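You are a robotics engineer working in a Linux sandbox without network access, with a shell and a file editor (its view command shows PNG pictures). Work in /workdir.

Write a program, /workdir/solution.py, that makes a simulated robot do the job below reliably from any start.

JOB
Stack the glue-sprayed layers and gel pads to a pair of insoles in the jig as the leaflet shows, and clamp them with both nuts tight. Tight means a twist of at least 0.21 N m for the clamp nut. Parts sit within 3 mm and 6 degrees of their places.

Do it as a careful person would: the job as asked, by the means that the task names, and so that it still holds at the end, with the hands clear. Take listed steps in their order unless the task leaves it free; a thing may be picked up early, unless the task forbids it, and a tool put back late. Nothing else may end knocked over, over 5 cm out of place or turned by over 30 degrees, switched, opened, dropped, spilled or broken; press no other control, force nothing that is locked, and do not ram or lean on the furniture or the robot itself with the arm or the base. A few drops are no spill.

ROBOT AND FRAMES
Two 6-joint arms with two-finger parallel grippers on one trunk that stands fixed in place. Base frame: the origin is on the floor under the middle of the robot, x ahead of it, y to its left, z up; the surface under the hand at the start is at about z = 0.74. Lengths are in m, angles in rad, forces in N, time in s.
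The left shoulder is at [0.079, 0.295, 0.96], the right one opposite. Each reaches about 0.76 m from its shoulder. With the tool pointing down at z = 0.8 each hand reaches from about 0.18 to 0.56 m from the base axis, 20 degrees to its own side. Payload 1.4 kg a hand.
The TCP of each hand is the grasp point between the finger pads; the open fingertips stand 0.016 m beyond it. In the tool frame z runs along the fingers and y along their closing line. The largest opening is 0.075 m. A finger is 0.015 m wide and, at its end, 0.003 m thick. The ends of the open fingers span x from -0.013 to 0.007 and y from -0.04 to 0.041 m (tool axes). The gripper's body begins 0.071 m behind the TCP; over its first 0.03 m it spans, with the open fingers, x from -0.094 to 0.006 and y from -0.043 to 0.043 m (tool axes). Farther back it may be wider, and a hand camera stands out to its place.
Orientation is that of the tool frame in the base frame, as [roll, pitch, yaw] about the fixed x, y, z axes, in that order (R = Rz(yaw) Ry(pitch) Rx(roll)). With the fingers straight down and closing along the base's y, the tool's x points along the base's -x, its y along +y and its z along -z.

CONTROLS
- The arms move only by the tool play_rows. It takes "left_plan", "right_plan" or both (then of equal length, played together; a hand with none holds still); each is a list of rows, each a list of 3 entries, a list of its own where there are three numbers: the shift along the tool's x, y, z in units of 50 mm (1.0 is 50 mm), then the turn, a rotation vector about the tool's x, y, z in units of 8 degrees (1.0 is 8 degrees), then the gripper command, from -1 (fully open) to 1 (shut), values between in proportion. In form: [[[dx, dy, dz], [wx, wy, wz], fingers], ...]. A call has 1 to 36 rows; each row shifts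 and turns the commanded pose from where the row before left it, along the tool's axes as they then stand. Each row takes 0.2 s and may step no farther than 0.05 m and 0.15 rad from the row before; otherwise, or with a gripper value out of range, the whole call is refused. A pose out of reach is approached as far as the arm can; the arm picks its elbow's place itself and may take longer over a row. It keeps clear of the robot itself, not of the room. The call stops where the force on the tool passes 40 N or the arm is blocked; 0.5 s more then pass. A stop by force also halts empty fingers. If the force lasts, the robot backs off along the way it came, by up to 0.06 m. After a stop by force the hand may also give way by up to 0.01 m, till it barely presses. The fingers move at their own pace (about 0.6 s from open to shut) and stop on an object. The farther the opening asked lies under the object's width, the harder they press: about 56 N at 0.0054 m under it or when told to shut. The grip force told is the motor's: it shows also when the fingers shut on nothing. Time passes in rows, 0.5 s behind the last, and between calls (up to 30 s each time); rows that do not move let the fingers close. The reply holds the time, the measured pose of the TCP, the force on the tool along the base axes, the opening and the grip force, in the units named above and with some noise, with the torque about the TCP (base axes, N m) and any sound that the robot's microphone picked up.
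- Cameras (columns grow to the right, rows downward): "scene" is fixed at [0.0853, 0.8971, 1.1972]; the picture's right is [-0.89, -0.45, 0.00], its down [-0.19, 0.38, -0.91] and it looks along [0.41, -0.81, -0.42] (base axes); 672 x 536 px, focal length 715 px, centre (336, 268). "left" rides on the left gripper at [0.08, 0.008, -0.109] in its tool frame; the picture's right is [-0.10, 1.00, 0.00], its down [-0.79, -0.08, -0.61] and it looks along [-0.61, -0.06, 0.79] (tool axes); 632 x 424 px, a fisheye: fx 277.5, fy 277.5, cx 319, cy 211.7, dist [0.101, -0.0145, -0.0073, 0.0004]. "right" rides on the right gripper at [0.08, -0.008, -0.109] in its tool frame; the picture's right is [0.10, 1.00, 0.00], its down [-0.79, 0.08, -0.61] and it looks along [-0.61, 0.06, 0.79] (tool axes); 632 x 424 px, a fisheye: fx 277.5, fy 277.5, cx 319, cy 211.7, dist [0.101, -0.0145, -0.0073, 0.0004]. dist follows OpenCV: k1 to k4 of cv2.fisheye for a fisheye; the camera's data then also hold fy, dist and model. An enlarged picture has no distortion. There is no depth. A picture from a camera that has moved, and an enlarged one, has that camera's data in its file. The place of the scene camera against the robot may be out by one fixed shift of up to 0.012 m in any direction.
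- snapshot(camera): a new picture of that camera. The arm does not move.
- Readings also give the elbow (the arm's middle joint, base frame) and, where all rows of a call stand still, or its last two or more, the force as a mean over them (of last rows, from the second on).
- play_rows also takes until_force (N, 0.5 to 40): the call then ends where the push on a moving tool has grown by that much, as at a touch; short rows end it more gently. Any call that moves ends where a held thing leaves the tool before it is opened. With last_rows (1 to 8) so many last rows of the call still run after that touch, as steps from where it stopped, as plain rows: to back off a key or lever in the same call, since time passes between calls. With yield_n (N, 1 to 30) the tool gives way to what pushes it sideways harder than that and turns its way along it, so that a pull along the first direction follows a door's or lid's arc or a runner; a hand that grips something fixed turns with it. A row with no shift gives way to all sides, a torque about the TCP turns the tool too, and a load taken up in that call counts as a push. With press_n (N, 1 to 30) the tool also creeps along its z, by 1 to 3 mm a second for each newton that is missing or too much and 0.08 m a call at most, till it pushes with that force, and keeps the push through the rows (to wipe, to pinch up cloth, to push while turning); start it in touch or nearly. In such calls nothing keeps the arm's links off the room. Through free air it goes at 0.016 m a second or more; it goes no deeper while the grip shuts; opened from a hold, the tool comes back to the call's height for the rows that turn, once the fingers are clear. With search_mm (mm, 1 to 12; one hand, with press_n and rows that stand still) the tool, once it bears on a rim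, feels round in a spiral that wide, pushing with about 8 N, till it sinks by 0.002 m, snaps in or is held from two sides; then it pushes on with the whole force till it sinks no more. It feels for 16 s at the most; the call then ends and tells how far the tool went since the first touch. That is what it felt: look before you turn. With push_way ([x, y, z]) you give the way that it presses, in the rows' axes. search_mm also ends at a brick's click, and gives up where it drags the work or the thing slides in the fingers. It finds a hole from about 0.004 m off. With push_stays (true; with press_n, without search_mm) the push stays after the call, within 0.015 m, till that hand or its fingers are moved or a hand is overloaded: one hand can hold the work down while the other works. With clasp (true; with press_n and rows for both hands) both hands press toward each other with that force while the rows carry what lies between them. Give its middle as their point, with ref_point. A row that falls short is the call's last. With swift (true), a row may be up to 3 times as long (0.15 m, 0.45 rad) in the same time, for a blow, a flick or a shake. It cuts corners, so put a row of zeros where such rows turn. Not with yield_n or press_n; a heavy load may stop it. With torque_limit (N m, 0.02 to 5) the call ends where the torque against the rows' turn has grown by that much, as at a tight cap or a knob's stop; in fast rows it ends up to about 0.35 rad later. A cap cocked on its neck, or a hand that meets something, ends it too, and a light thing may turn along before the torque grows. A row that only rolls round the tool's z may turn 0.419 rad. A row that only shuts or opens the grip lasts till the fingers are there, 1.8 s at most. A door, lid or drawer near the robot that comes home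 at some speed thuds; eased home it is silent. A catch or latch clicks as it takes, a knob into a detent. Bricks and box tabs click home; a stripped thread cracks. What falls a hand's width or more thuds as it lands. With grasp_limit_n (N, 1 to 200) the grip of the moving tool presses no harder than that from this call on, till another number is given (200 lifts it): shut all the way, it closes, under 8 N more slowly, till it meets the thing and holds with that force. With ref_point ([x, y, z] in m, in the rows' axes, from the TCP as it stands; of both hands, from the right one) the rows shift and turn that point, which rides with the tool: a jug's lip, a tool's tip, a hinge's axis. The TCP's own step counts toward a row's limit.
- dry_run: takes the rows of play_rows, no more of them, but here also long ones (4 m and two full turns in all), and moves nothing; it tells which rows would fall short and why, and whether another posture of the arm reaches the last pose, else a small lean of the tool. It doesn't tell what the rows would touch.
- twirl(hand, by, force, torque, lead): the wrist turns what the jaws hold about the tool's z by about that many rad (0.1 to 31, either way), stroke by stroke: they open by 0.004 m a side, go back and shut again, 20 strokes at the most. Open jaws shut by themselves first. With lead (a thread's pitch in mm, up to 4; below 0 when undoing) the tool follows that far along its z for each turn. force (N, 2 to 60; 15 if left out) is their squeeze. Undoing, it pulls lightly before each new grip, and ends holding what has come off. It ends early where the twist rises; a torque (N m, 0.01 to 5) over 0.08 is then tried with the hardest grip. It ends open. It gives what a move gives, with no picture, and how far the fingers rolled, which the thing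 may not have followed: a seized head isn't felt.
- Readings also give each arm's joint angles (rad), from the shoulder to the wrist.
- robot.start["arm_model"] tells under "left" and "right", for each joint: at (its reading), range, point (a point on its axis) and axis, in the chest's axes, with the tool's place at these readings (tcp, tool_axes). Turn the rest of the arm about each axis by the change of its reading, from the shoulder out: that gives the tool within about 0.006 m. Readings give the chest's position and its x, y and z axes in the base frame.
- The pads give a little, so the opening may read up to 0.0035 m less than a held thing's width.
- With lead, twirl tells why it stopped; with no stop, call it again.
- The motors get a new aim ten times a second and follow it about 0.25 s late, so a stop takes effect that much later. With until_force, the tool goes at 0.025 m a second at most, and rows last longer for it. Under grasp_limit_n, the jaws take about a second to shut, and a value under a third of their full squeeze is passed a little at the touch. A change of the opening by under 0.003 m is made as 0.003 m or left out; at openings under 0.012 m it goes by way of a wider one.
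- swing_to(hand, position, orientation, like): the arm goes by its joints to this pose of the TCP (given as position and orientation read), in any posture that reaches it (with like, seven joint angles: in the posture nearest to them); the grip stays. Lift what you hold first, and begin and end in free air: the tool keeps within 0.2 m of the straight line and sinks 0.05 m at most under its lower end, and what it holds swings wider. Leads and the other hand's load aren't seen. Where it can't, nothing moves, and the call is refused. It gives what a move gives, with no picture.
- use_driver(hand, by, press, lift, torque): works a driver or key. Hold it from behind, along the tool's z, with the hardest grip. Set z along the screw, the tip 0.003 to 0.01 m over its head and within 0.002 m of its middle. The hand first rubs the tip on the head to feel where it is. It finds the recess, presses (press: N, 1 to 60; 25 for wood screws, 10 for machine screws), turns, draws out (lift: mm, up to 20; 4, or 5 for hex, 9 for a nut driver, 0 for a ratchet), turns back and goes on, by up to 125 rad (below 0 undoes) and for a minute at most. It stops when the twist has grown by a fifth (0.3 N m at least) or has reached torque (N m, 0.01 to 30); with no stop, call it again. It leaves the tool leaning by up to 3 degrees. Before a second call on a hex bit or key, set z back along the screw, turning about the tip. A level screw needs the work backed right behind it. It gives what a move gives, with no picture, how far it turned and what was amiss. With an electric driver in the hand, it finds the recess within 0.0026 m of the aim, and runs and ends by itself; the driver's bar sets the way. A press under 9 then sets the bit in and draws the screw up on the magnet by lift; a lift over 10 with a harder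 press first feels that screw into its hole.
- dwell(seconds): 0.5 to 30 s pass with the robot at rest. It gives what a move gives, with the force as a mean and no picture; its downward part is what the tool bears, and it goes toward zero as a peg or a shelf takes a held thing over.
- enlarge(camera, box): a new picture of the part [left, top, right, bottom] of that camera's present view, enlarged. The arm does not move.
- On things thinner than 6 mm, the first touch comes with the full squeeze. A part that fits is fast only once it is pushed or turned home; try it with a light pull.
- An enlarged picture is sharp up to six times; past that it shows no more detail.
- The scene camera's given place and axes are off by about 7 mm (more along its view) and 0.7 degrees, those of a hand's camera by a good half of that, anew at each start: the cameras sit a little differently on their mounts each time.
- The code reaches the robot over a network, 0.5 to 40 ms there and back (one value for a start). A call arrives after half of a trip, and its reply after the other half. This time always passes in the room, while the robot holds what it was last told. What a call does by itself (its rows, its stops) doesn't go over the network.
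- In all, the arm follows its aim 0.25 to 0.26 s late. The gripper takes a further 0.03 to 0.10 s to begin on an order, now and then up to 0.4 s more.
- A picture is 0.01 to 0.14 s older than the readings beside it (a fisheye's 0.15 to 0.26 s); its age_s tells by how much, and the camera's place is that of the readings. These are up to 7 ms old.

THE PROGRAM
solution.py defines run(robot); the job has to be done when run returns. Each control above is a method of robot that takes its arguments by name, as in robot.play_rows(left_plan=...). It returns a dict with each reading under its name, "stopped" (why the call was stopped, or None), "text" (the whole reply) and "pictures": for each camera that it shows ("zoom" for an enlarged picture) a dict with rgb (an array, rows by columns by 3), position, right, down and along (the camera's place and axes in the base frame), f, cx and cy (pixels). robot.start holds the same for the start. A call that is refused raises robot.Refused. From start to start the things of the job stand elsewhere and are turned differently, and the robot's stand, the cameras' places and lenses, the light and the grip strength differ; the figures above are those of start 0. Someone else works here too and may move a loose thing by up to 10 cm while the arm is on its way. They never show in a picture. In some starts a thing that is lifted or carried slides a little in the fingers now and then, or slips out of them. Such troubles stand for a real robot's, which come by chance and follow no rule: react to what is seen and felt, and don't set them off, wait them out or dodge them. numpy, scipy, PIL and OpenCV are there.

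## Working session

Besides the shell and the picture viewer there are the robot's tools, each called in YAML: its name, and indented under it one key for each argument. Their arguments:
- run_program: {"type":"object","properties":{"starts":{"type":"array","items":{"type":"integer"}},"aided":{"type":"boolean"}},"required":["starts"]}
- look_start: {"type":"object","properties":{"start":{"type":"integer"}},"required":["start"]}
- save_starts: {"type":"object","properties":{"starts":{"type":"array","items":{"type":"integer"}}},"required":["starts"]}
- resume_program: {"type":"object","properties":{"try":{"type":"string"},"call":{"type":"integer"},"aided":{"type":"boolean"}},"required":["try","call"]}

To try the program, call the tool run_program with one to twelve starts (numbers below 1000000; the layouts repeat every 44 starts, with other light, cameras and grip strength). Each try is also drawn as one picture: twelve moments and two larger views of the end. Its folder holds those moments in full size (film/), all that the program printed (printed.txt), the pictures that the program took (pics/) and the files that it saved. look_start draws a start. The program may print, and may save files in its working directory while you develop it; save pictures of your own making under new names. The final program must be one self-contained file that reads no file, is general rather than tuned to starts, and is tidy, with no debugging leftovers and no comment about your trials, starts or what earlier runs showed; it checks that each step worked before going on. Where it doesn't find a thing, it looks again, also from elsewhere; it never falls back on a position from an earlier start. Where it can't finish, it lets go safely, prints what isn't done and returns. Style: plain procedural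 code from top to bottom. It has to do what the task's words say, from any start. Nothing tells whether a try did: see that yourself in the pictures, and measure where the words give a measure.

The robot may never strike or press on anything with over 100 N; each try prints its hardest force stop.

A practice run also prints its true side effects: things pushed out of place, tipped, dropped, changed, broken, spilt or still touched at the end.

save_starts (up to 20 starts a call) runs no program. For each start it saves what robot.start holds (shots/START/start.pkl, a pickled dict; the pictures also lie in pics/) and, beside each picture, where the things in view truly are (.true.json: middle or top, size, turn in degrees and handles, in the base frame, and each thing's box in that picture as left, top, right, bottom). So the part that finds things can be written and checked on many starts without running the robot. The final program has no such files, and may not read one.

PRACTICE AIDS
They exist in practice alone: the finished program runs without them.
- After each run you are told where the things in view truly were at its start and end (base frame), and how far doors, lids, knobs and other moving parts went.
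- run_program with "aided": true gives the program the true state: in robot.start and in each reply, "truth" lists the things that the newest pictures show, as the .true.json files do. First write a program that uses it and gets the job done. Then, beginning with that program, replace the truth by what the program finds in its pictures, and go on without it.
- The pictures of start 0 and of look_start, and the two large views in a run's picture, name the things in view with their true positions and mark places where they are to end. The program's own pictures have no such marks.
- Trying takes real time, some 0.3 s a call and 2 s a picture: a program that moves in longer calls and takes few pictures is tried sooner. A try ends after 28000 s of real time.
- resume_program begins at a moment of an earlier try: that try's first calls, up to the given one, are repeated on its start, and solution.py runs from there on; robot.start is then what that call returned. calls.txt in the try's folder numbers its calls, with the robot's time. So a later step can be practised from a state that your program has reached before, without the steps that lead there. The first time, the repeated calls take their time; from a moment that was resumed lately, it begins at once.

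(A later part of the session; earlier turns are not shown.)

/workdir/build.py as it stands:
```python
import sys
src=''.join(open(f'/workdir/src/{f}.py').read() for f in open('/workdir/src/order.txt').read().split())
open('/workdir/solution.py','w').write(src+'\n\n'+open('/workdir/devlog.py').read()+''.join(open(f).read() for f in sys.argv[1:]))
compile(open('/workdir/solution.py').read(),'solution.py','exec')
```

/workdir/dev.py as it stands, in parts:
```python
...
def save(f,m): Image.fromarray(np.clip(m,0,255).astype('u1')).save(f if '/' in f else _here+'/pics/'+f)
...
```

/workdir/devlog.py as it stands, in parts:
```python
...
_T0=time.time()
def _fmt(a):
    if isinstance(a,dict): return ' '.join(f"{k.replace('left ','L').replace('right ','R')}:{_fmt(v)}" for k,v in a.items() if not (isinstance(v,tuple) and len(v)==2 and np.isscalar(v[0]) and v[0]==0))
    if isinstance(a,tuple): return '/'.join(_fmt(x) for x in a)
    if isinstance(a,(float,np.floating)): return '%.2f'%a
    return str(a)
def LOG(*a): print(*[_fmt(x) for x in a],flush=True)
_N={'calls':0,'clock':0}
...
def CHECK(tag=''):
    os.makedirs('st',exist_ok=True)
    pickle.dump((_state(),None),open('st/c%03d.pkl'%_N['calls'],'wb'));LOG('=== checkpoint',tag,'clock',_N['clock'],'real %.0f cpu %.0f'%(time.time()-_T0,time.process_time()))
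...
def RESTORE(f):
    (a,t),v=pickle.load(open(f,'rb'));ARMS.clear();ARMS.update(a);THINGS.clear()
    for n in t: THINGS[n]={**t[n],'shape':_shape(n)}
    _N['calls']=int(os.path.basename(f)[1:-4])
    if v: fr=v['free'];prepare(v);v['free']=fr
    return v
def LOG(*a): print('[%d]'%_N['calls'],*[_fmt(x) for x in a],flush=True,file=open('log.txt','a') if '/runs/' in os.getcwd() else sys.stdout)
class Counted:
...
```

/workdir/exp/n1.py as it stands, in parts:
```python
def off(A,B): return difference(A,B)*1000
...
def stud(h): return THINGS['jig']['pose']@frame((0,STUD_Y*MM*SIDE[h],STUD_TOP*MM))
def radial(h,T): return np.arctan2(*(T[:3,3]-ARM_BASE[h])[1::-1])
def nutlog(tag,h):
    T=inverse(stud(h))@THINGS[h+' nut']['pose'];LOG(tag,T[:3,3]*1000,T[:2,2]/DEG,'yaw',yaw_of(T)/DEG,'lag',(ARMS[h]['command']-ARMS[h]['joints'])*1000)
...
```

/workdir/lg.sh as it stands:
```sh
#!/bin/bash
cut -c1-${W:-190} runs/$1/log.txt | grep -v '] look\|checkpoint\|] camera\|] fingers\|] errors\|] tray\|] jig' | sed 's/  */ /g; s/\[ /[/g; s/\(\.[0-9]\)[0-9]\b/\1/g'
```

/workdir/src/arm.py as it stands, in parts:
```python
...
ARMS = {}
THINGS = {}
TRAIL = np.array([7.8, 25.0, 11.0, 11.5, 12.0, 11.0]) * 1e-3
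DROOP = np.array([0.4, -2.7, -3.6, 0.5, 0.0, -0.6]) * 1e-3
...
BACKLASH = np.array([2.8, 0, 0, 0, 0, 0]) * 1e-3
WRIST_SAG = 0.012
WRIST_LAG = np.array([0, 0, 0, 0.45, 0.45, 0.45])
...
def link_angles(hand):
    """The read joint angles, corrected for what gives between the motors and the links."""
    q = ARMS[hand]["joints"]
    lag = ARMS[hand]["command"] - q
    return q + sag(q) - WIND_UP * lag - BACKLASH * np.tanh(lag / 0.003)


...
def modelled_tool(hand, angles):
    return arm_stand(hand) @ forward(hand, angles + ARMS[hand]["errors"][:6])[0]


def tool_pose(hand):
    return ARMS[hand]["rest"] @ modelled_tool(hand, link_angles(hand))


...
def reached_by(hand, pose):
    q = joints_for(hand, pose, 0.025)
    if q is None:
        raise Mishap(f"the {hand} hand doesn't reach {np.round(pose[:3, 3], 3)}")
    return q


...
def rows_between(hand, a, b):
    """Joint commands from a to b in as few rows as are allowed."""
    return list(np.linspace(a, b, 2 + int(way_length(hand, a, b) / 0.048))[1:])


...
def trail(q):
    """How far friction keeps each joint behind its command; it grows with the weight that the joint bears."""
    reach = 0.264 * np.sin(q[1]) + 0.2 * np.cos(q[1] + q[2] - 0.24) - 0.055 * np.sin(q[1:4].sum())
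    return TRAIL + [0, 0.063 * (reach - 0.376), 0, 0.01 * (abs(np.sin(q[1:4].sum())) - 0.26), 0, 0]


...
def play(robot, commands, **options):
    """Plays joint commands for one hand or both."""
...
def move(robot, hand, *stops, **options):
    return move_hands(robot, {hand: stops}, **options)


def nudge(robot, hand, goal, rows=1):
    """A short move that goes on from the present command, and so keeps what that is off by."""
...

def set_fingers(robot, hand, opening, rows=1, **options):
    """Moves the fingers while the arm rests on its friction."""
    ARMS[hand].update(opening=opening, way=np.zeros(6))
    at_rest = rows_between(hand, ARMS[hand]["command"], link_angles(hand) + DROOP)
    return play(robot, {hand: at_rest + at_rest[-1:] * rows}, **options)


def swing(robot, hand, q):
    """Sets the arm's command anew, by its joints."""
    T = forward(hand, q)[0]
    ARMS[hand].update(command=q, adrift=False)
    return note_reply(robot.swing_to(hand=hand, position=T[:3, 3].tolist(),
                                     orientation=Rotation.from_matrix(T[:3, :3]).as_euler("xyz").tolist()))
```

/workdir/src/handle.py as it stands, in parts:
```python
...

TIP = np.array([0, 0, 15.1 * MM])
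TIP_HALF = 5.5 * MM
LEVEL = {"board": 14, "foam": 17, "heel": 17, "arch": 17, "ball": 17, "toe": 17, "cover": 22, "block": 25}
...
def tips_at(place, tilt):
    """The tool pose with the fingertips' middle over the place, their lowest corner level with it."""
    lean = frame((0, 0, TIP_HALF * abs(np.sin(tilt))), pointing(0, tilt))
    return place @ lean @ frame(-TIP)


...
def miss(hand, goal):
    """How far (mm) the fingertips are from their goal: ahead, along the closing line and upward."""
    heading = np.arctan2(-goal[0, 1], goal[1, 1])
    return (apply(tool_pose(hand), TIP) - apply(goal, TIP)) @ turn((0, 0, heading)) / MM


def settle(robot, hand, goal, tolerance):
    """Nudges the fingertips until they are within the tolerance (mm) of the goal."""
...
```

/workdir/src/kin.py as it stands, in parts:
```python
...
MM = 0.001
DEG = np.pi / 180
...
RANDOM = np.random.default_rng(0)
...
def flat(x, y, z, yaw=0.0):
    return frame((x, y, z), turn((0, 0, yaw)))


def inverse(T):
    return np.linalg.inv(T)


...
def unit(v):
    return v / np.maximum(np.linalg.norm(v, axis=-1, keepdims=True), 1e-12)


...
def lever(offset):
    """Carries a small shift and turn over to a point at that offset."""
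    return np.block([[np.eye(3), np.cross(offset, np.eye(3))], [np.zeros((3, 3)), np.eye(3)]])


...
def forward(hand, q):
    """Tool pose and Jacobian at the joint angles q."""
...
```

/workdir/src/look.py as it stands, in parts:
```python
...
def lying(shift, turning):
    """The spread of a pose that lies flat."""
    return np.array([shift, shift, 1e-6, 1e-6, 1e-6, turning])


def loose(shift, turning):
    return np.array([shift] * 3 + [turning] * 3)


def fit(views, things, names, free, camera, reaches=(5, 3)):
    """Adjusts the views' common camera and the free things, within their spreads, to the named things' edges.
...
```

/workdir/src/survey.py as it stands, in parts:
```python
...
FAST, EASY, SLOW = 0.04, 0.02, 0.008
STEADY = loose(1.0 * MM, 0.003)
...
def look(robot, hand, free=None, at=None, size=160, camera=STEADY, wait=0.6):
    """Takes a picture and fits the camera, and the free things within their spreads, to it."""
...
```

resume_program:
  try: "024_start15"
  call: 132

```text
start 15: the program crashed; ended at 396 s after 25 calls; force stops 0; side effects: layup nut1 is still touched; picture: runs/025_start15/film.png
truly, at the start (base frame, m): lay-up jig middle [0.495, 0.01, 0.772], turned -90.0 degrees; left-foot fibre board middle [0.543, 0.223, 0.758], turned -86.0 degrees; left-foot cut-out foam layer middle [0.537, 0.323, 0.759], turned -86.0 degrees; left-foot top cover middle [0.531, 0.423, 0.758], turned -86.0 degrees; left-foot press block middle [0.378, 0.257, 0.756], turned 4.0 degrees; heel gel pad middle [0.401, 0.434, 0.758], turned -86.0 degrees; arch gel pad middle [0.333, 0.439, 0.758], turned -86.0 degrees; ball gel pad middle [0.331, 0.389, 0.758], turned -86.0 degrees; toe gel pad middle [0.401, 0.387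, 0.758], turned -86.0 degrees; right-foot fibre board middle [0.521, -0.191, 0.758], turned -90.0 degrees; right-foot cut-out foam layer middle [0.521, -0.291, 0.759], turned -90.0 degrees; right-foot top cover middle [0.521, -0.391, 0.758], turned -90.0 degrees; right-foot press block middle [0.359, -0.236, 0.756], turned 180.0 degrees; heel gel pad middle [0.393, -0.41, 0.758], turned -90.0 degrees; arch gel pad middle [0.325, -0.42, 0.758], turned -90.0 degrees; ball gel pad middle [0.32, -0.37, 0.758], turned -90.0 degrees
truly, at the end (base frame, m): lay-up jig middle [0.495, 0.009, 0.772], turned -90.0 degrees; left-foot fibre board middle [0.543, 0.223, 0.758], turned -86.0 degrees; left-foot cut-out foam layer middle [0.537, 0.323, 0.759], turned -86.0 degrees; left-foot top cover middle [0.531, 0.423, 0.758], turned -86.0 degrees; left-foot press block middle [0.378, 0.257, 0.756], turned 4.0 degrees; heel gel pad middle [0.401, 0.434, 0.758], turned -86.0 degrees; arch gel pad middle [0.333, 0.439, 0.758], turned -86.0 degrees; ball gel pad middle [0.331, 0.389, 0.758], turned -86.0 degrees; toe gel pad middle [0.401, 0.387, 0.758], turned -86.0 degrees; right-foot fibre board middle [0.521, -0.191, 0.758], turned -90.0 degrees; right-foot cut-out foam layer middle [0.521, -0.291, 0.759], turned -90.0 degrees; right-foot top cover middle [0.521, -0.391, 0.758], turned -90.0 degrees; right-foot press block middle [0.359, -0.236, 0.756], turned 180.0 degrees; heel gel pad middle [0.393, -0.41, 0.758], turned -90.0 degrees; arch gel pad middle [0.325, -0.42, 0.758], turned -90.0 degrees; ball gel pad middle [0.32, -0.37, 0.758], turned -90.0 degrees
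Traceback (most recent call last):
  File "solution.py", line 1241, in run
    r=arc(robot,h,a0,a0-120*DEG,z)
  File "solution.py", line 1226, in arc
    return play(robot,{h:lead(h,path)},**opt)
  File "solution.py", line 712, in play
    raise Mishap(reply["stopped"])
<run_path>.Mishap: stopped in row 19 (right hand): the held thing left the tool; the commanded pose is now the measured one
```

```bash
cd /workdir && W=300 ./lg.sh 025_start15
```

```text
[133] swung 284.6 [-5.3 0.7 -2.1]
[136] air [-1.1 -0.0 0.0] [-1.4 -0.5 -0.5]
[138] air [-1.2 0.3 -0.3] [-0.4 -0.2 0.4]
[140] air [-1.5 -1.3 -1.1] [-1.3 0.8 -0.5]
[142] air [-0.0 -0.1 0.3] [-2.2 1.1 -0.7 ]
[144] air torque_limit:1.0 [0.0 -1.1 -0.2] [-2.1 1.1 0.1]
[146] air torque_limit:1.0 [-1.5 -1.9 -0.7] [-1.9 1.5 -0.1]
[148] air torque_limit:1.0 [-0.7 -1.8 -0.7] [-1.7 1.4 0.5 ]
[150] air torque_limit:1.0 [-1.2 -1.5 0.0] [-1.3 1.4 -0.2]
[155] settled 3 [0.7 0.3 -0.4]
[156] 60.2 27.0
[157] SAID ['stopped in row 19 (right hand): the held thing left the tool; the commanded pose is now the measured one']
```

```bash
cd /workdir && python -c "
from PIL import Image
Image.open('runs/025_start15/film.png').crop((0,600,1280,1000)).save('pics/a.png')"; tail -4 runs/025_start15/calls.txt
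```

```text
154 389.8 s play_rows
155 390.5 s play_rows
156 391.4 s play_rows
157 396.1 s play_rows
```

View /workdir/pics/a.png

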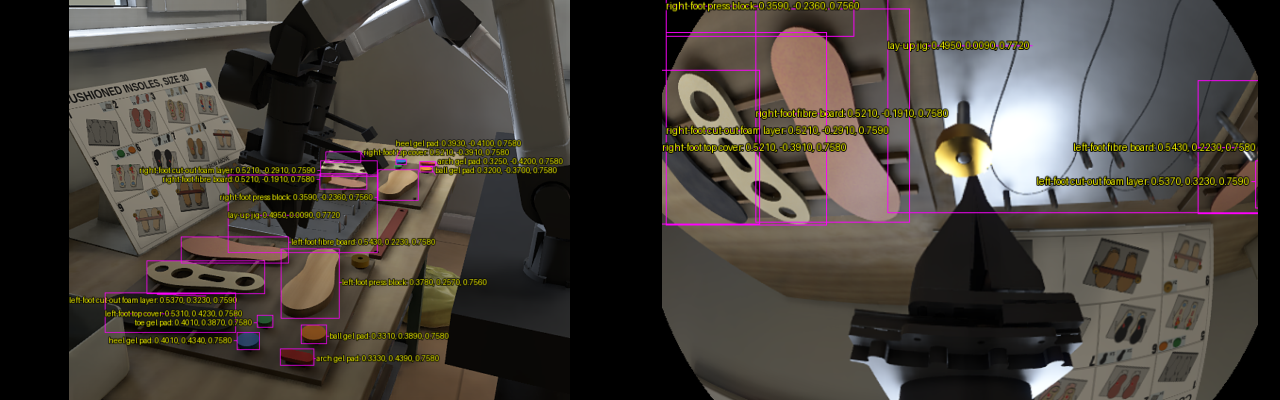

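```bash
cd /workdir && cat > exp/r.py <<'E'
def run(robot):
    robot=Counted(robot);RESTORE('/workdir/runs/025_start15/st/c155.pkl')
    h='right';n='right nut';a=ARMS[h]
    Z=lambda:look(robot,h,{n:np.array([1e-4,1e-4,.001,1e-6,1e-6,.1]),'jig':lying(.002,.02)},at=stud(h)[:3,3],size=200,wait=0.3,camera=STEADY/2)
    a0=114.3*DEG;z=THINGS[n]['pose'][2,3]+6*MM;c=stud(h)[:3,3]
    G=lambda a,dz=0:tips_at(flat(c[0],c[1],z+dz,a),12*DEG)
    r=set_fingers(robot,h,0,grasp_limit_n=200);b=a0
    for k in range(50):
        d=0.1 if (a['command']-a['joints'])[5]>-0.018 else 0.03
        try: r=play(robot,{h:[a['command']+reached_by(h,G(b-d))-reached_by(h,G(b))]})
        except Mishap: break
        b-=d
        T=tool_pose(h);LOG('t',int(np.arctan2(-T[0,1],T[1,1])*1000),int(r[h+'_moment'][2]*1000),((a['command']-a['joints'])*1000).astype(int),miss(h,G(b)),a['width']*1000)
        if (a['command']-a['joints'])[5]<-0.2: break
    Z();nutlog('ZOOM',h);CHECK()
E
python build.py exp/n1.py exp/r.py
```

```text
(no output)
```

resume_program:
  try: "025_start15"
  call: 155

```text
start 15: the program ran to its end; ended at 428 s after 52 calls; force stops 0; side effects: layup nut1 is still touched; picture: runs/026_start15/film.png
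truly, at the start (base frame, m): lay-up jig middle [0.495, 0.01, 0.772], turned -90.0 degrees; left-foot fibre board middle [0.543, 0.223, 0.758], turned -86.0 degrees; left-foot cut-out foam layer middle [0.537, 0.323, 0.759], turned -86.0 degrees; left-foot top cover middle [0.531, 0.423, 0.758], turned -86.0 degrees; left-foot press block middle [0.378, 0.257, 0.756], turned 4.0 degrees; heel gel pad middle [0.401, 0.434, 0.758], turned -86.0 degrees; arch gel pad middle [0.333, 0.439, 0.758], turned -86.0 degrees; ball gel pad middle [0.331, 0.389, 0.758], turned -86.0 degrees; toe gel pad middle [0.401, 0.387, 0.758], turned -86.0 degrees; right-foot fibre board middle [0.521, -0.191, 0.758], turned -90.0 degrees; right-foot cut-out foam layer middle [0.521, -0.291, 0.759], turned -90.0 degrees; right-foot top cover middle [0.521, -0.391, 0.758], turned -90.0 degrees; right-foot press block middle [0.359, -0.236, 0.756], turned 180.0 degrees; heel gel pad middle [0.393, -0.41, 0.758], turned -90.0 degrees; arch gel pad middle [0.325, -0.42, 0.758], turned -90.0 degrees; ball gel pad middle [0.32, -0.37, 0.758], turned -90.0 degrees
truly, at the end (base frame, m): lay-up jig middle [0.495, 0.01, 0.772], turned -90.0 degrees; left-foot fibre board middle [0.543, 0.223, 0.758], turned -86.0 degrees; left-foot cut-out foam layer middle [0.537, 0.323, 0.759], turned -86.0 degrees; left-foot top cover middle [0.531, 0.423, 0.758], turned -86.0 degrees; left-foot press block middle [0.378, 0.257, 0.756], turned 4.0 degrees; heel gel pad middle [0.401, 0.434, 0.758], turned -86.0 degrees; arch gel pad middle [0.333, 0.439, 0.758], turned -86.0 degrees; ball gel pad middle [0.331, 0.389, 0.758], turned -86.0 degrees; toe gel pad middle [0.401, 0.387, 0.758], turned -86.0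 degrees; right-foot fibre board middle [0.521, -0.191, 0.758], turned -90.0 degrees; right-foot cut-out foam layer middle [0.521, -0.291, 0.759], turned -90.0 degrees; right-foot top cover middle [0.521, -0.391, 0.758], turned -90.0 degrees; right-foot press block middle [0.359, -0.236, 0.756], turned 180.0 degrees; heel gel pad middle [0.393, -0.41, 0.758], turned -90.0 degrees; arch gel pad middle [0.325, -0.42, 0.758], turned -90.0 degrees; ball gel pad middle [0.32, -0.37, 0.758], turned -90.0 degrees
```

```bash
cd /workdir && W=300 ./lg.sh 026_start15
```

```text
[157] t 1921 90 [0 -7 5 -17 -1 -29] [0.5 1.8 -0.5] 27.0
[158] t 1881 90 [0 -9 8 -18 -1 -19] [0.4 1.9 -0.6] 27.0
[159] t 1847 80 [0 -6 3 -12 -1 -16] [0.5 1.7 -0.4] 27.0
[160] t 1762 40 [0 -11 13 -23 -2 -32] [-0.5 1.6 -0.6] 27.0
[161] t 1719 90 [0 -9 9 -17 0 -18] [0.0 1.6 -0.5] 27.0
[162] t 1686 50 [0 -7 5 -13 0 -16] [-0.6 1.2 -0.5] 27.0
[163] t 1604 70 [0 -12 14 -23 -1 -32] [-0.4 1.4 -0.5] 27.0
[164] t 1559 80 [-1 -10 11 -18 2 -16] [0.1 1.5 -0.4] 27.0
[165] t 1479 100 [-1 -9 10 -19 0 -35] [-0.1 1.4 -0.6] 27.0
[166] t 1442 150 [0 -11 13 -20 0 -29] [-0.1 1.3 -0.6] 27.0
[167] t 1410 180 [-1 -6 2 -10 0 -25] [0.2 1.7 -0.7] 27.0
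[168] t 1386 190 [-1 -7 5 -13 0 -30] [0.2 1.6 -0.7] 27.0
[169] t 1360 220 [-1 -8 7 -15 -1 -34] [0.1 1.7 -0.7] 27.0
[170] t 1331 240 [-1 -9 8 -17 -2 -36] [-0.0 1.5 -0.7 ] 27.0
[171] t 1304 250 [0 -10 10 -19 -3 -39] [-0.3 1.4 -0.7] 27.0
[172] t 1276 290 [0 -11 12 -21 -3 -41] [-0.3 1.3 -0.7] 27.0
[173] t 1251 290 [0 -12 14 -22 -3 -45] [-0.4 1.3 -0.7] 27.0
[174] t 1221 310 [0 -11 12 -20 -4 -45] [-0.3 1.2 -0.8] 27.0
[175] t 1194 340 [-1 -13 16 -23 -4 -47] [-0.4 1.3 -0.8] 27.0
[176] t 1163 360 [0 -11 12 -20 -5 -47] [-0.4 1.2 -0.8] 27.0
[177] t 1136 360 [0 -12 14 -22 -6 -50] [-0.6 1.0 -0.7] 27.0
[178] t 1106 320 [-1 -7 4 -13 -4 -48] [0.0 1.6 -0.8] 27.0
[179] t 1077 450 [-1 -7 4 -13 -5 -50] [-0.3 1.2 -0.9 ] 27.0
[180] t 1078 680 [-1 -8 6 -16 -9 -78] [-0.4 0.9 -0.8] 27.0
[181] t 1074 880 [-1 -8 7 -19 -13 -101] [-0.5 0.8 -0.9] 27.0
[182] t 1058 1070 [-1 -9 8 -20 -14 -113] [-0.5 0.5 -0.9] 27.0
[183] t 1053 1220 [-1 -9 9 -22 -19 -136] [-0.3 0.4 -0.9] 27.0
[184] t 1036 1340 [-2 -10 10 -22 -20 -146] [0.0 0.9 -0.9] 27.2
[185] t 1012 1390 [-3 -10 10 -21 -21 -151] [0.3 1.1 -1.1] 27.5
[186] t 982 1350 [-2 -8 7 -19 -20 -151] [-0.2 0.5 -0.8] 27.8
[187] t 941 1190 [-3 -6 3 -13 -16 -140] [0.2 0.7 -0.8] 28.0
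[188] t 903 1190 [-2 -7 5 -12 -15 -134] [0.7 0.1 -0.6] 28.3
[189] t 870 1090 [-3 -8 7 -10 -14 -131] [1.2 0.2 -0.8] 28.5
[190] t 833 1080 [-3 -7 5 -6 -12 -124] [1.5 0.3 -0.7] 28.5
[191] t 794 970 [-4 -7 5 -3 -10 -116] [2.1 0.4 -0.7] 28.8
[192] t 758 890 [-4 -7 4 0 -9 -110] [2.6 0.4 -0.8] 28.8
[193] t 719 800 [-4 -7 4 3 -6 -102] [3.4 0.5 -0.7] 28.8
[194] t 684 660 [-5 -8 6 4 -4 -97] [3.9 0.5 -0.6] 29.0
[195] t 637 680 [-4 -8 6 8 -2 -82] [4.7 0.3 -0.7] 28.8
[196] t 560 210 [-3 -8 5 14 7 -42] [5.7 0.0 -0.7] 27.8
[197] t 534 300 [-2 -9 6 15 6 -47] [6.2 -0.5 -0.7] 27.5
[198] t 508 310 [-2 -8 6 17 6 -51] [6.6 -0.5 -0.7 ] 27.5
[199] t 478 360 [-2 -8 6 19 6 -51] [7.1 -0.3 -0.7 ] 27.0
[200] t 452 390 [-2 -8 4 21 6 -55] [7.4 -0.3 -0.5] 27.0
[201] t 430 470 [-2 -7 4 23 5 -62] [7.8 -0.2 -0.6] 26.7
[202] t 406 480 [-3 -7 3 26 6 -67] [8.0 -0.1 -0.5] 26.7
[203] t 389 600 [-3 -7 3 26 4 -79] [8.0 0.0 -0.6] 26.7
[204] t 360 610 [-3 -6 1 28 6 -79] [8.0 0.4 -0.5] 26.7
[205] t 328 670 [-2 -7 2 26 5 -78] [7.8 0.2 -0.6] 26.7
[206] t 306 730 [-3 -6 1 27 4 -84] [7.6 0.7 -0.6] 26.7
[207] ZOOM [0.0 -0.4 -16.8] [-0. 0.] yaw -66.9 lag [-2.3 -7.2 3.9 25.7 4.3 -85.1]
```

```bash
cd /workdir && cat > exp/r.py <<'E'
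def run(robot):
    robot=Counted(robot);RESTORE('/workdir/runs/021_start15/st/c041.pkl')
    h='right';n='right nut'
    S=lambda z,a=0:flat(*stud(h)[:3,3]+[0,0,z*MM],radial(h,stud(h))+(30+a)*DEG)@inverse(ARMS[h]['grip'])
    P=lambda:(THINGS[n]['pose']-stud(h))[:3,3]*1000
    for t in range(20):
        move(robot,h,(S(4),SLOW))
        if t%4==0: look(robot,h,{n:loose(.0005,.02)},at=stud(h)[:3,3],size=200,wait=0.3,camera=STEADY/2)
        settle(robot,h,S(1.7),(.6,.6,.9));out=[P()]
        for k in range(6):
            z=min(P()[2],0.5)-1.5
            nudge(robot,h,S(z,7*(k%2)*(t%2)));out.append(P())
            if P()[2]<-2: break
        LOG('V',t%2,'IN' if P()[2]<-2 else '--',*out)
E
python build.py exp/n1.py exp/r.py
```

```text
(no output)
```

resume_program:
  try: "021_start15"
  call: 41

```text
start 15: the program ran to its end; ended at 232 s after 199 calls; force stops 0; side effects: layup nut1 is still touched; picture: runs/027_start15/film.png
truly, at the start (base frame, m): lay-up jig middle [0.495, 0.01, 0.772], turned -90.0 degrees; left-foot fibre board middle [0.543, 0.223, 0.758], turned -86.0 degrees; left-foot cut-out foam layer middle [0.537, 0.323, 0.759], turned -86.0 degrees; left-foot top cover middle [0.531, 0.423, 0.758], turned -86.0 degrees; left-foot press block middle [0.378, 0.257, 0.756], turned 4.0 degrees; heel gel pad middle [0.401, 0.434, 0.758], turned -86.0 degrees; arch gel pad middle [0.333, 0.439, 0.758], turned -86.0 degrees; ball gel pad middle [0.331, 0.389, 0.758], turned -86.0 degrees; toe gel pad middle [0.401, 0.387, 0.758], turned -86.0 degrees; right-foot fibre board middle [0.521, -0.191, 0.758], turned -90.0 degrees; right-foot cut-out foam layer middle [0.521, -0.291, 0.759], turned -90.0 degrees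; right-foot top cover middle [0.521, -0.391, 0.758], turned -90.0 degrees; right-foot press block middle [0.359, -0.236, 0.756], turned 180.0 degrees; heel gel pad middle [0.393, -0.41, 0.758], turned -90.0 degrees; arch gel pad middle [0.325, -0.42, 0.758], turned -90.0 degrees; ball gel pad middle [0.32, -0.37, 0.758], turned -90.0 degrees
truly, at the end (base frame, m): lay-up jig middle [0.495, 0.01, 0.772], turned -90.0 degrees; left-foot fibre board middle [0.543, 0.223, 0.758], turned -86.0 degrees; left-foot cut-out foam layer middle [0.537, 0.323, 0.759], turned -86.0 degrees; left-foot top cover middle [0.531, 0.423, 0.758], turned -86.0 degrees; left-foot press block middle [0.378, 0.257, 0.756], turned 4.0 degrees; heel gel pad middle [0.401, 0.434, 0.758], turned -86.0 degrees; arch gel pad middle [0.333, 0.439, 0.758], turned -86.0 degrees; ball gel pad middle [0.331, 0.389, 0.758], turned -86.0 degrees; toe gel pad middle [0.401, 0.387, 0.758], turned -86.0 degrees; right-foot fibre board middle [0.521, -0.191, 0.758], turned -90.0 degrees; right-foot cut-out foam layer middle [0.521, -0.291, 0.759], turned -90.0 degrees; right-foot top cover middle [0.521, -0.391, 0.758], turned -90.0 degrees; right-foot press block middle [0.359, -0.236, 0.756], turned 180.0 degrees; heel gel pad middle [0.393, -0.41, 0.758], turned -90.0 degrees; arch gel pad middle [0.325, -0.42, 0.758], turned -90.0 degrees; ball gel pad middle [0.32, -0.37, 0.758], turned -90.0 degrees
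```

```bash
cd /workdir && W=300 ./lg.sh 027_start15 | grep -v ' settled'
```

```text
[50] unsettled [0.9 -0.7 1.0]
[56] V 0 -- [1.1 0.5 2.7] [0.5 0.1 0.2] [0.2 -0.0 0.2] [0.3 -0. 0.2 ] [0.3 0.0 0.1] [0.3 0.1 0.1] [0.2 0.0 0.1]
[64] V 1 IN [0.4 -0.0 1.2] [-1.3 -0.7 -0.7] [-0.2 -0.2 -3.4]
[72] V 0 -- [-0.2 0.0 1.5 ] [1.6 0.7 1.1] [2.1 1.5 0.5] [2.2 1.6 0.6] [2.1 1.6 0.5] [1.5 1.4 0.5] [1.2 1.3 0.5]
[81] V 1 -- [0.1 0.1 1.7] [-0.4 0.6 0.0] [1.3 1.0 0.4] [0.9 1.5 0.5 ] [1.4 1.9 0.5 ] [1.4 1.7 0.3] [1.6 1.7 0.3]
[91] V 0 -- [-0.5 0.5 1.2] [0.6 1.3 0.2] [1.5 0.8 0.2] [0.8 0.3 0.0] [0.8 0.3 0.1] [0.7 0.2 0. ] [0.8 0.2 0.0]
[99] V 1 -- [-0.0 -0.1 1.8 ] [-0.0 2.6 0.4] [1.5 1.5 0.2] [-0.0 0.9 0.1] [0.7 0.5 0.2] [0.0 0.2 0.0] [0.9 0.3 0.2]
[111] V 0 -- [-0.7 0.3 0.8] [-0.5 0.9 0.2] [-0.6 0.9 0.0] [-0.7 1.0 0.1] [-0.9 1.2 0.1 ] [-0.8 1.1 0.1] [-0.8 1.1 0.1]
[119] V 1 -- [0.2 0.5 2.4] [0.3 1.0 0.3] [0.8 1.2 0.4 ] [0.7 1.0 0.4] [1.7 0.6 0.4] [1.0 0.4 0.2] [1.3 0.4 0.1]
[132] V 0 -- [-0.3 0.9 2.8] [0.1 1.1 0.6] [0.9 0.6 0.2] [0.7 0.9 0.3] [0.7 1.0 0.3] [1.1 0.7 0.3] [1.0 1.0 0.4]
[141] V 1 -- [0.2 -0.1 2.4] [0.3 2.5 0.2] [0.7 3.3 0.2] [1.5 2.8 0.1] [2.1 2.8 0.6] [1.4 0.6 0.4] [2.0 -0.1 0.4]
[149] V 0 -- [-0.2 -0.2 1.6] [2.4 2.2 1.3] [2.4 2.5 0.4] [2.6 2.6 0.5] [2.7 2.5 0.4] [2.6 2.6 0.5] [-0.5 0.7 0.2]
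[158] V 1 -- [-0.0 0.5 1.4] [0.0 0.6 0.2] [0.8 0.8 0.4] [2.2 0.5 0.4] [3.1 1.4 0.4] [1.6 0.4 0.4] [1.7 0.2 0.4]
[167] unsettled [1.5 -0.1 -0.2]
[169] V 0 IN [0.8 1.3 1.4] [-2.1 0.1 -1.0] [-2. -0.3 -4.7]
[180] V 1 -- [-0.5 0.5 1.4] [0.4 1.4 1. ] [1.9 2.0 0.4] [-0.6 1.9 0.0] [-0.2 1.8 0.1] [0.1 0.7 0.0] [0.3 1.4 0.0]
[189] V 0 -- [0.4 0.5 2.7] [1.5 1.3 0.1] [1.7 0.8 -0.0] [2.1 0.9 0.2] [2.3 0.7 0.3] [2.3 0.7 0.1] [2.0 0.9 0.2]
[202] V 1 -- [-0.2 -0.0 1.6] [0.1 2.0 1.4] [1.9 2.4 0.1] [0.6 2.3 0.1] [1.1 2.8 0.2] [0.6 2.6 0.0] [0.9 2.9 0.4]
[212] V 0 -- [0.3 -0.3 2.3] [1.1 0.1 0.6] [2.2 0.7 0.7] [2.0 0.7 0.6] [2.0 0.7 0.6] [2.0 0.7 0.4] [1.8 0.6 0.7]
[222] V 1 IN [-0.5 0.4 1.6 ] [-0.9 0.1 -0.0] [-0.3 0.1 -0.0] [-0.9 -0.6 -1.2] [-0.4 -0.6 -1.1] [-0.8 -0.7 -4.5]
[231] V 0 -- [0.6 -0.1 2.2 ] [1.2 2.1 0.8] [1.9 2.6 0.3] [1.7 2.7 0.3] [1.6 2.8 0.4] [1.9 2.8 0.3] [1.8 2.8 0.4]
[240] V 1 IN [-0.1 0.0 1.8] [-2.2 -1.0 -0.3] [-0.1 -0.7 -0.2] [-0.5 -0.7 -4.7]
```

```bash
cd /workdir && cat > exp/r.py <<'E'
def run(robot):
    robot=Counted(robot);RESTORE('/workdir/runs/021_start15/st/c041.pkl')
    h='right';n='right nut'
    S=lambda z,a=0:flat(*stud(h)[:3,3]+[0,0,z*MM],radial(h,stud(h))+(30+a)*DEG)@inverse(ARMS[h]['grip'])
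    P=lambda:(THINGS[n]['pose']-stud(h))[:3,3]*1000
    for t in range(6):
        settle(robot,h,S(1.7),(1,1,1.2));p=P();t0=_N['clock']
        try: play(robot,{h:[ARMS[h]['command']]*3},press_n=(3,6)[t%2],search_mm=(3,3,5,5,8,8)[t],push_way=(-tool_pose(h)[2,:3]).tolist())
        except Mishap: pass
        LOG('V',p,P(),_N['clock']-t0)
        ARMS[h]['command']=ARMS[h]['joints']
        try:
            move(robot,h,(S(12),SLOW));swing(robot,h,link_angles(h)+DROOP);move(robot,h,(S(4),SLOW))
            g=ARMS[h]['grip'];look(robot,h,{n:loose(.001,.03),'jig':lying(.002,.02)},at=stud(h)[:3,3],size=200,wait=0.3,camera=STEADY/2);LOG('slid',off(ARMS[h]['grip'],g))
        except Mishap: break
E
python build.py exp/n1.py exp/r.py
```

```text
(no output)
```

resume_program:
  try: "021_start15"
  call: 41

```text
start 15: the program ran to its end; ended at 205 s after 45 calls; force stops 0; side effects: layup nut1 is still touched; picture: runs/028_start15/film.png
truly, at the start (base frame, m): lay-up jig middle [0.495, 0.01, 0.772], turned -90.0 degrees; left-foot fibre board middle [0.543, 0.223, 0.758], turned -86.0 degrees; left-foot cut-out foam layer middle [0.537, 0.323, 0.759], turned -86.0 degrees; left-foot top cover middle [0.531, 0.423, 0.758], turned -86.0 degrees; left-foot press block middle [0.378, 0.257, 0.756], turned 4.0 degrees; heel gel pad middle [0.401, 0.434, 0.758], turned -86.0 degrees; arch gel pad middle [0.333, 0.439, 0.758], turned -86.0 degrees; ball gel pad middle [0.331, 0.389, 0.758], turned -86.0 degrees; toe gel pad middle [0.401, 0.387, 0.758], turned -86.0 degrees; right-foot fibre board middle [0.521, -0.191, 0.758], turned -90.0 degrees; right-foot cut-out foam layer middle [0.521, -0.291, 0.759], turned -90.0 degrees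; right-foot top cover middle [0.521, -0.391, 0.758], turned -90.0 degrees; right-foot press block middle [0.359, -0.236, 0.756], turned 180.0 degrees; heel gel pad middle [0.393, -0.41, 0.758], turned -90.0 degrees; arch gel pad middle [0.325, -0.42, 0.758], turned -90.0 degrees; ball gel pad middle [0.32, -0.37, 0.758], turned -90.0 degrees
truly, at the end (base frame, m): lay-up jig middle [0.495, 0.01, 0.772], turned -90.0 degrees; left-foot fibre board middle [0.543, 0.223, 0.758], turned -86.0 degrees; left-foot cut-out foam layer middle [0.537, 0.323, 0.759], turned -86.0 degrees; left-foot top cover middle [0.531, 0.423, 0.758], turned -86.0 degrees; left-foot press block middle [0.378, 0.257, 0.756], turned 4.0 degrees; heel gel pad middle [0.401, 0.434, 0.758], turned -86.0 degrees; arch gel pad middle [0.333, 0.439, 0.758], turned -86.0 degrees; ball gel pad middle [0.331, 0.389, 0.758], turned -86.0 degrees; toe gel pad middle [0.401, 0.387, 0.758], turned -86.0 degrees; right-foot fibre board middle [0.521, -0.191, 0.758], turned -90.0 degrees; right-foot cut-out foam layer middle [0.521, -0.291, 0.759], turned -90.0 degrees; right-foot top cover middle [0.521, -0.391, 0.758], turned -90.0 degrees; right-foot press block middle [0.359, -0.236, 0.756], turned 180.0 degrees; heel gel pad middle [0.393, -0.41, 0.758], turned -90.0 degrees; arch gel pad middle [0.325, -0.42, 0.758], turned -90.0 degrees; ball gel pad middle [0.32, -0.37, 0.758], turned -90.0 degrees
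```

```bash
cd /workdir && W=400 ./lg.sh 028_start15 | grep -v ' settled'
```

```text
[42] SAID ['the right tool went since the first touch: [0.0, -0.0001, -0.0005]']
[42] V [-0.3 0.1 1.9] [-0.5 0.4 -10.6] 86.5
[46] slid [-0.1 -0.0 -0.0 12.4 -0.1 36.0]
[47] SAID ['the right tool went since the first touch: [-0.0004, -0.0003, 0.0003]']
[47] V [0.0 -1.1 2.7] [11.7 3.5 3.7] 19.2
[51] slid [0.1 -0.0 -0.1 0.5 12.5 4.3]
[57] SAID ['the right tool went since the first touch: [0.0004, 0.0002, -0.0007]']
[57] V [-0.9 -0.1 -0.0] [-1.6 -0.5 -12.5] 18.7
[61] slid [-0.0 -0.1 -0.8 11.5 5.6 -4.4]
[66] SAID ['the right tool went since the first touch: [0.0054, 0.0033, -0.0061]', 'stopped in row 3 (right hand): it sank and bears again, or is held from two sides; the commanded pose is now the measured one']
[66] V [1.4 -0.0 0.1] [10.9 6.5 -6.8] 8.5
[70] slid [0.2 0.0 -0.2 -4.4 27.8 3.4]
[73] V [0.3 0.5 2.2 ] [19.1 11.0 -46.9 ] 12.5
[77] slid [-0.1 0.0 -0. 0.0 -5.7 -0.0]
[82] SAID ['the right tool went since the first touch: [0.0001, -0.0002, -0.0017]']
[82] V [-0.7 0. 0.8 ] [1.3 -2.7 -11.6] 18.6
[86] slid [-0.3 -0.0 -1.4 7.9 4.5 -2.2]
```

```bash
cd /workdir && python - <<'E'
s=open('src/arm.py').read()
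s=s.replace('''WRIST_SAG =''','''STIFFNESS = np.array([80, 80, 80, 10, 10, 10.0])
WRIST_SAG =''')
s=s.replace('''def set_fingers(''','''def give(hand, q, force):
    """How far the joints give where the fingertips push with the force (N, base axes)."""
    T, J = forward(hand, q)
    return (lever(T[:3, :3] @ TIP) @ J)[:3].T @ force / STIFFNESS


def bear(robot, hand, force):
    """Makes the fingertips push with the force, beyond the joints' friction, from where they stand."""
    q = link_angles(hand)
    lag = give(hand, q, force)
    ARMS[hand]["way"] = np.tanh(4 * lag / trail(q)) * [0, 1, 1, 1, 1, 0]
    return play(robot, {hand: rows_between(hand, ARMS[hand]["command"], q + DROOP + lag + ARMS[hand]["way"] * trail(q))})


def set_fingers(''')
s=s.replace("TRAIL = np","TIP = np.array([0, 0, 15.1 * MM])\nTRAIL = np")
open('src/arm.py','w').write(s)
s=open('src/handle.py').read()
s=s.replace("TIP = np.array([0, 0, 15.1 * MM])\n","")
open('src/handle.py','w').write(s)
E
cat > exp/r.py <<'E'
def run(robot):
    robot=Counted(robot);RESTORE('/workdir/runs/021_start15/st/c041.pkl')
    h='right';n='right nut'
    S=lambda z,a=0:flat(*stud(h)[:3,3]+[0,0,z*MM],radial(h,stud(h))+(30+a)*DEG)@inverse(ARMS[h]['grip'])
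    P=lambda:(THINGS[n]['pose']-stud(h))[:3,3]*1000
    for t in range(12):
        move(robot,h,(S(4),SLOW))
        if t%4==0: look(robot,h,{n:loose(.0005,.02)},at=stud(h)[:3,3],size=200,wait=0.3,camera=STEADY/2)
        settle(robot,h,S(1.7),(1,1,1.2));nudge(robot,h,S(-1));out=[np.r_[P(),0]]
        N=(1,2,3)[t%3];target=np.zeros(2);f=0.3*N
        for k in range(30):
            p=P()
            if p[2]<-2: break
            u=unit(target-p[:2]);bear(robot,h,np.r_[f*u,-N]);out.append(np.r_[P(),f])
            f=np.clip(f+0.25*(1-(P()-p)[:2]@u/0.8),0.2,4)
            if (target-P()[:2])@u<0.3: target=RANDOM.normal(size=2)*1.0
        LOG('N',N,'IN' if P()[2]<-2 else '--',k,*out)
E
python build.py exp/n1.py exp/r.py; sed -i "s/def _fmt(a):/def _fmt(a):\n    if isinstance(a,np.ndarray) and a.ndim==1: return '['+' '.join('%.1f'%x if abs(x)<100 else '%.0f'%x for x in a)+']'/" devlog.py; python build.py exp/n1.py exp/r.py; sed -i 's/; s\/\\(\\.\[0-9\]\\)\[0-9\]\\b\/\\1\/g//' lg.sh; cat lg.sh
```

```text
#!/bin/bash
cut -c1-${W:-190} runs/$1/log.txt | grep -v '] look\|checkpoint\|] camera\|] fingers\|] errors\|] tray\|] jig' | sed 's/  */ /g; s/\[ /[/g'
```

resume_program:
  try: "021_start15"
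  call: 41

```text
start 15: the program ran to its end; ended at 238 s after 219 calls; force stops 0; side effects: layup nut1 is still touched; picture: runs/029_start15/film.png
truly, at the start (base frame, m): lay-up jig middle [0.495, 0.01, 0.772], turned -90.0 degrees; left-foot fibre board middle [0.543, 0.223, 0.758], turned -86.0 degrees; left-foot cut-out foam layer middle [0.537, 0.323, 0.759], turned -86.0 degrees; left-foot top cover middle [0.531, 0.423, 0.758], turned -86.0 degrees; left-foot press block middle [0.378, 0.257, 0.756], turned 4.0 degrees; heel gel pad middle [0.401, 0.434, 0.758], turned -86.0 degrees; arch gel pad middle [0.333, 0.439, 0.758], turned -86.0 degrees; ball gel pad middle [0.331, 0.389, 0.758], turned -86.0 degrees; toe gel pad middle [0.401, 0.387, 0.758], turned -86.0 degrees; right-foot fibre board middle [0.521, -0.191, 0.758], turned -90.0 degrees; right-foot cut-out foam layer middle [0.521, -0.291, 0.759], turned -90.0 degrees; right-foot top cover middle [0.521, -0.391, 0.758], turned -90.0 degrees; right-foot press block middle [0.359, -0.236, 0.756], turned 180.0 degrees; heel gel pad middle [0.393, -0.41, 0.758], turned -90.0 degrees; arch gel pad middle [0.325, -0.42, 0.758], turned -90.0 degrees; ball gel pad middle [0.32, -0.37, 0.758], turned -90.0 degrees
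truly, at the end (base frame, m): lay-up jig middle [0.495, 0.01, 0.772], turned -90.0 degrees; left-foot fibre board middle [0.543, 0.223, 0.758], turned -86.0 degrees; left-foot cut-out foam layer middle [0.537, 0.323, 0.759], turned -86.0 degrees; left-foot top cover middle [0.531, 0.423, 0.758], turned -86.0 degrees; left-foot press block middle [0.378, 0.257, 0.756], turned 4.0 degrees; heel gel pad middle [0.401, 0.434, 0.758], turned -86.0 degrees; arch gel pad middle [0.333, 0.439, 0.758], turned -86.0 degrees; ball gel pad middle [0.331, 0.389, 0.758], turned -86.0 degrees; toe gel pad middle [0.401, 0.387, 0.758], turned -86.0 degrees; right-foot fibre board middle [0.521, -0.191, 0.758], turned -90.0 degrees; right-foot cut-out foam layer middle [0.521, -0.291, 0.759], turned -90.0 degrees; right-foot top cover middle [0.521, -0.391, 0.758], turned -90.0 degrees; right-foot press block middle [0.359, -0.236, 0.756], turned 180.0 degrees; heel gel pad middle [0.393, -0.41, 0.758], turned -90.0 degrees; arch gel pad middle [0.325, -0.42, 0.758], turned -90.0 degrees; ball gel pad middle [0.32, -0.37, 0.758], turned -90.0 degrees
```

```bash
cd /workdir && W=330 ./lg.sh 029_start15 | grep -v ' settled'; grep IN runs/029_start15/log.txt | grep -o '\[[^[]*\]$'
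```

```text
[59] N 1 IN 15 [-1.3 1.1 0.4 0.0] [-1.3 1.7 0.5 0.3] [-1.4 1.7 0.3 0.7] [-1.1 1.3 0.1 0.9] [-1.2 1.5 0.2 1.0] [-1.3 1.4 0.1 1.3] [-0.2 -0.0 0.1 1.6] [-0.1 0.1 0.3 1.3] [-0.2 -0.2 0.2 1.5] [0.2 -1.3 0.1 1.7] [-0.1 -0.1 0.3 2.0] [-0.6 0.8 0.2 1.9] [9.8 0.5 1.6 2.2] [10.7 0.5 -0.1 0.2] [10.8 0.4 -0.1 0.7] [11.0 0.6 -3.2 1.0]
[67] unsettled [0.6 -1.3 1.0]
[69] N 2 IN 1 [-0.5 -0.1 -0.1 0.0] [-1.3 -0.1 -7.6 0.6]
[75] N 3 IN 4 [-0.2 -0.3 1.3 0.0] [0.4 -0.8 0.5 0.9] [0.5 -0.2 0.2 1.2] [0.3 0.1 0.3 1.3] [-1.3 -1.6 -9.0 1.4]
[83] unsettled [-0.0 -2.0 -0.5]
[114] N 1 -- 29 [1.6 0.2 0.6 0.0] [2.2 0.5 0.6 0.3] [2.3 0.3 0.6 0.7] [2.0 0.1 0.5 1.0] [1.8 0.8 0.5 1.2] [1.5 0.8 0.5 1.4] [1.1 1.9 0.5 1.5] [1.0 1.3 0.4 1.8] [0.7 1.4 0.2 1.9] [1.0 0.6 0.3 2.1] [0.1 0.7 0.3 2.2] [-0.3 -0.5 0.3 2.2] [-0.9 -1.5 0.4 2.1] [1.2 4.3 0.5 2.0] [2.3 5.6 0.6 0.3] [2.6 4.7 0.6 1.1] [2.5 5.2 0.6 1.2] [2.4
[134] N 2 IN 17 [-1.0 1.4 1.8 0.0] [-1.3 1.3 0.3 0.6] [-1.4 1.0 0.2 0.9] [-1.6 1.3 0.3 1.1] [-1.7 1.6 0.0 1.4] [-1.7 1.8 0.0 1.8] [-1.8 1.9 0.1 2.1] [-1.0 1.1 0.3 2.3] [-0.4 0.7 0.0 2.3] [-0.4 0.8 0.1 2.3] [-0.2 1.0 0.1 2.6] [-0.1 0.7 0.3 2.8] [-0.0 0.8 0.3 3.0] [-0.2 0.6 0.2 3.3] [0.1 -1.3 0.2 3.5] [-0.6 2.8 0.2 3.1] [-1.8 1.5 
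[159] N 3 IN 20 [1.0 -0.6 0.2 0.0] [1.5 -0.9 0.4 0.9] [1.1 -0.9 0.2 1.3] [1.2 -1.1 0.1 1.5] [1.3 -0.9 0.2 1.8] [1.1 -1.0 0.3 2.0] [1.1 -1.2 0.2 2.2] [1.3 -1.2 0.4 2.5] [1.4 -1.1 0.4 2.8] [1.2 -1.6 0.2 3.1] [1.3 -1.5 0.2 3.3] [1.0 -1.5 0.3 3.6] [1.0 -1.5 0.4 3.8] [0.9 -1.5 0.3 4.0] [0.7 -1.4 0.3 4.0] [0.7 -1.6 0.4 4.0] [0.5 -1.5 
[168] N 1 IN 2 [-1.3 -1.3 0.1 0.0] [-0.3 -2.7 -0.7 0.3] [-1.6 -2.0 -3.2 0.6]
[176] N 2 IN 1 [-1.9 -0.7 0.9 0.0] [-2.3 -0.1 -5.6 0.6]
[192] N 3 IN 11 [2.0 3.0 3.2 0.0] [2.2 1.8 0.6 0.9] [1.6 2.2 0.4 0.9] [1.6 2.2 0.4 1.1] [1.5 1.7 0.4 1.3] [1.5 1.9 0.4 1.4] [1.1 1.8 0.5 1.7] [0.8 1.9 0.5 1.8] [0.7 2.3 0.5 2.1] [0.6 2.3 0.4 2.4] [0.2 1.7 0.6 2.7] [-2.4 -0.9 -9.0 2.7]
[207] N 1 IN 13 [-0.2 -0.7 0.4 0.0] [0.7 -0.4 0.6 0.3] [0.5 0.5 0.5 0.4] [0.9 -0.3 0.4 0.4] [0.6 0.4 0.6 0.8] [-0.1 1.2 0.5 0.8] [-0.1 0.9 0.4 0.8] [0.2 0.5 0.5 1.0] [-0.1 0.4 0.5 1.0] [0.6 -0.9 0.6 1.2] [0.4 0.1 0.5 1.3] [-0.1 0.2 0.6 1.4] [-2.5 -1.8 -1.0 1.5] [-1.4 -0.5 -3.8 0.8]
[226] N 2 IN 13 [-0.5 0.3 0.3 0.0] [-0.1 0.1 0.5 0.6] [-0.0 0.3 0.6 0.7] [-0.0 0.2 0.5 0.9] [0.0 -0.0 0.7 1.2] [0.0 -0.3 0.4 1.5] [0.2 -0.5 0.8 1.8] [0.1 -0.3 0.5 2.1] [0.2 -0.3 0.5 2.3] [0.1 -0.3 0.7 2.6] [0.1 -0.4 0.7 2.8] [-2.7 1.2 0.5 3.1] [9.5 4.0 0.2 2.4] [9.3 4.0 -5.4 0.2]
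[260] N 3 -- 29 [1.2 0.7 1.8 0.0] [0.4 0.9 0.4 0.9] [1.0 0.3 0.4 1.0] [-0.3 1.8 0.4 1.1] [1.2 -0.3 0.3 1.2] [0.7 -1.0 0.5 0.7] [0.5 -0.2 0.5 1.2] [0.3 0.4 0.6 1.2] [0.6 -0.0 0.5 1.3] [0.3 0.4 0.2 1.6] [0.2 0.6 0.4 1.8] [0.8 0.7 0.4 2.0] [1.4 0.7 0.5 2.1] [1.7 0.4 0.4 2.3] [1.7 0.4 0.5 2.6] [1.9 0.2 0.4 2.9] [1.9 0.1 0.6 3.2] [1.
[11.0 0.6 -3.2 1.0]
[-1.3 -0.1 -7.6 0.6]
[-1.3 -1.6 -9.0 1.4]
[-1.9 -0.6 -9.6 1.9]
[-2.2 -1.4 -9.3 3.0]
[-1.6 -2.0 -3.2 0.6]
[-2.3 -0.1 -5.6 0.6]
[-2.4 -0.9 -9.0 2.7]
[-1.4 -0.5 -3.8 0.8]
[9.3 4.0 -5.4 0.2]
```

```bash
cd /workdir && export OMP_NUM_THREADS=1 OPENBLAS_NUM_THREADS=1 && python - <<'E'
from dev import *
exec(open('exp/n1.py').read())
np.set_printoptions(precision=1)
for r in ('021','022','023','029'):
  for f in sorted(glob.glob(f'runs/{r}_start15/st/v*.pkl')):
    v=RESTORE(f);h='right';a=ARMS[h];n='right nut'
    if not a['holds']: continue
    print(r,f[-7:-4],'lag',((a['command']-a['joints'])*1000).astype(int),'rest',off(tool_pose(h),modelled_tool(h,link_angles(h)))[:3],'grip',a['grip'][:3,3]*1000,'stud',stud(h)[:2,3]*1000,'nut',(THINGS[n]['pose']-stud(h))[:3,3]*1000,end=' ')
    fit([v],THINGS,['jig',n],{n:loose(.003,.03)},loose(.003,.003),(9,5,3,3));print((THINGS[n]['pose']-stud(h))[:3,3]*1000)
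E
```

```text
021 039 lag [ -6  19 -14   5  10   7] rest [-1.3 -1.1 -1. ] grip [ 0.7  0.2 22.2] stud [515.5 -82.2] nut [-3.3 -0.4 10.2] [-3.1 -0.1 10.1]
021 040 lag [ -6  19 -14   5  10   7] rest [-1.3 -1.  -1.1] grip [ 0.9  0.1 21.6] stud [515.2 -82.3] nut [-3.1 -0.6 10.6] [-3.  -0.6 10.6]
021 045 lag [ -8  25  35 -46 -11  15] rest [-0.7 -0.9 -0.1] grip [ 0.9  0.1 21.8] stud [514.6 -82.4] nut [1.6 1.8 0.6] [1.6 1.8 0.6]
022 044 lag [ -6  19  25 -33  13   4] rest [-0.9 -0.8 -0.4] grip [ 0.8  0.1 21.8] stud [515.  -82.6] nut [1.  1.2 0.5] [1.  1.2 0.5]
022 055 lag [  6  23  14 -21  13 -12] rest [-1.  -0.7 -0.7] grip [ 0.8  0.1 21.8] stud [515.  -82.7] nut [ 2.2 -1.3  0.5] [ 2.2 -1.3  0.5]
022 066 lag [ -4  11  24 -26   9  -9] rest [-0.9 -0.9 -0.4] grip [ 0.8  0.1 21.8] stud [514.8 -82.6] nut [0.9 1.6 0.5] [0.9 1.6 0.5]
022 070 lag [  6  16  -1  -2  11 -12] rest [-1.1 -0.9 -0.9] grip [ 0.8  0.1 21.8] stud [515.  -82.7] nut [-0.2 -0.9 -9. ] [-0.2 -0.9 -9. ]
022 075 lag [ 0 18  5 -8 10  0] rest [-1.4 -0.3 -0.6] grip [ 0.8  0.1 21.8] stud [515.1 -82.8] nut [2.  1.6 0.5] [1.9 1.6 0.5]
022 082 lag [  4  26  10 -29  11   0] rest [-1.  -0.6 -0.8] grip [ 0.8  0.1 21.8] stud [514.9 -82.6] nut [ 0.5 -0.3  0. ] [ 0.5 -0.2 -0.1]
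022 091 lag [  4  22   4 -16  13   1] rest [-1.1 -0.7 -0.8] grip [ 0.8  0.1 21.8] stud [514.9 -82.6] nut [-0.5 -0.1 -6.7] [-0.5 -0.1 -6.7]
023 074 lag [  6  25  16 -35  16 -10] rest [-0.8 -0.9 -0.5] grip [ 0.8  0.1 21.8] stud [514.8 -82.6] nut [-0.2 -0.9 -8.9] [-0.2 -0.8 -9.1]
023 079 lag [ -6  30 -23  12 -10  -8] rest [ 0.  -1.8 -0.5] grip [ 0.9 -0.1 21.5] stud [514.8 -82.4] nut [-0.3  0.3 -9.1] [-0.3  0.4 -9.1]
023 083 lag [ -5 -21 -37  30 -17  -4] rest [-0.4 -1.8 -0.6] grip [ 1.  -0.  21.5] stud [514.8 -82.5] nut [-0.3  0.3 -9.2] [-0.2  0.3 -9.2]
029 043 lag [ -4 -35   2  -3  10  -1] rest [-1.2 -0.8 -0.6] grip [ 0.9  0.1 21.8] stud [515.1 -82.6] nut [-0.1  0.4  2.7] [-0.1  0.4  2.8]
029 116 lag [ -5 -33 -14  12  13  -1] rest [-1.4 -1.  -0.7] grip [ 0.8  0.  21.8] stud [515.1 -82.6] nut [-0.1 -0.3  1.6] [-0.1 -0.3  1.6]
029 178 lag [ -3 -40   0  -1  10  -2] rest [-1.3 -0.8 -0.7] grip [ 1.7 -0.1 25. ] stud [515.  -82.7] nut [ 0.2 -1.  -1.6] [ 0.4 -0.3 -2.2]
```

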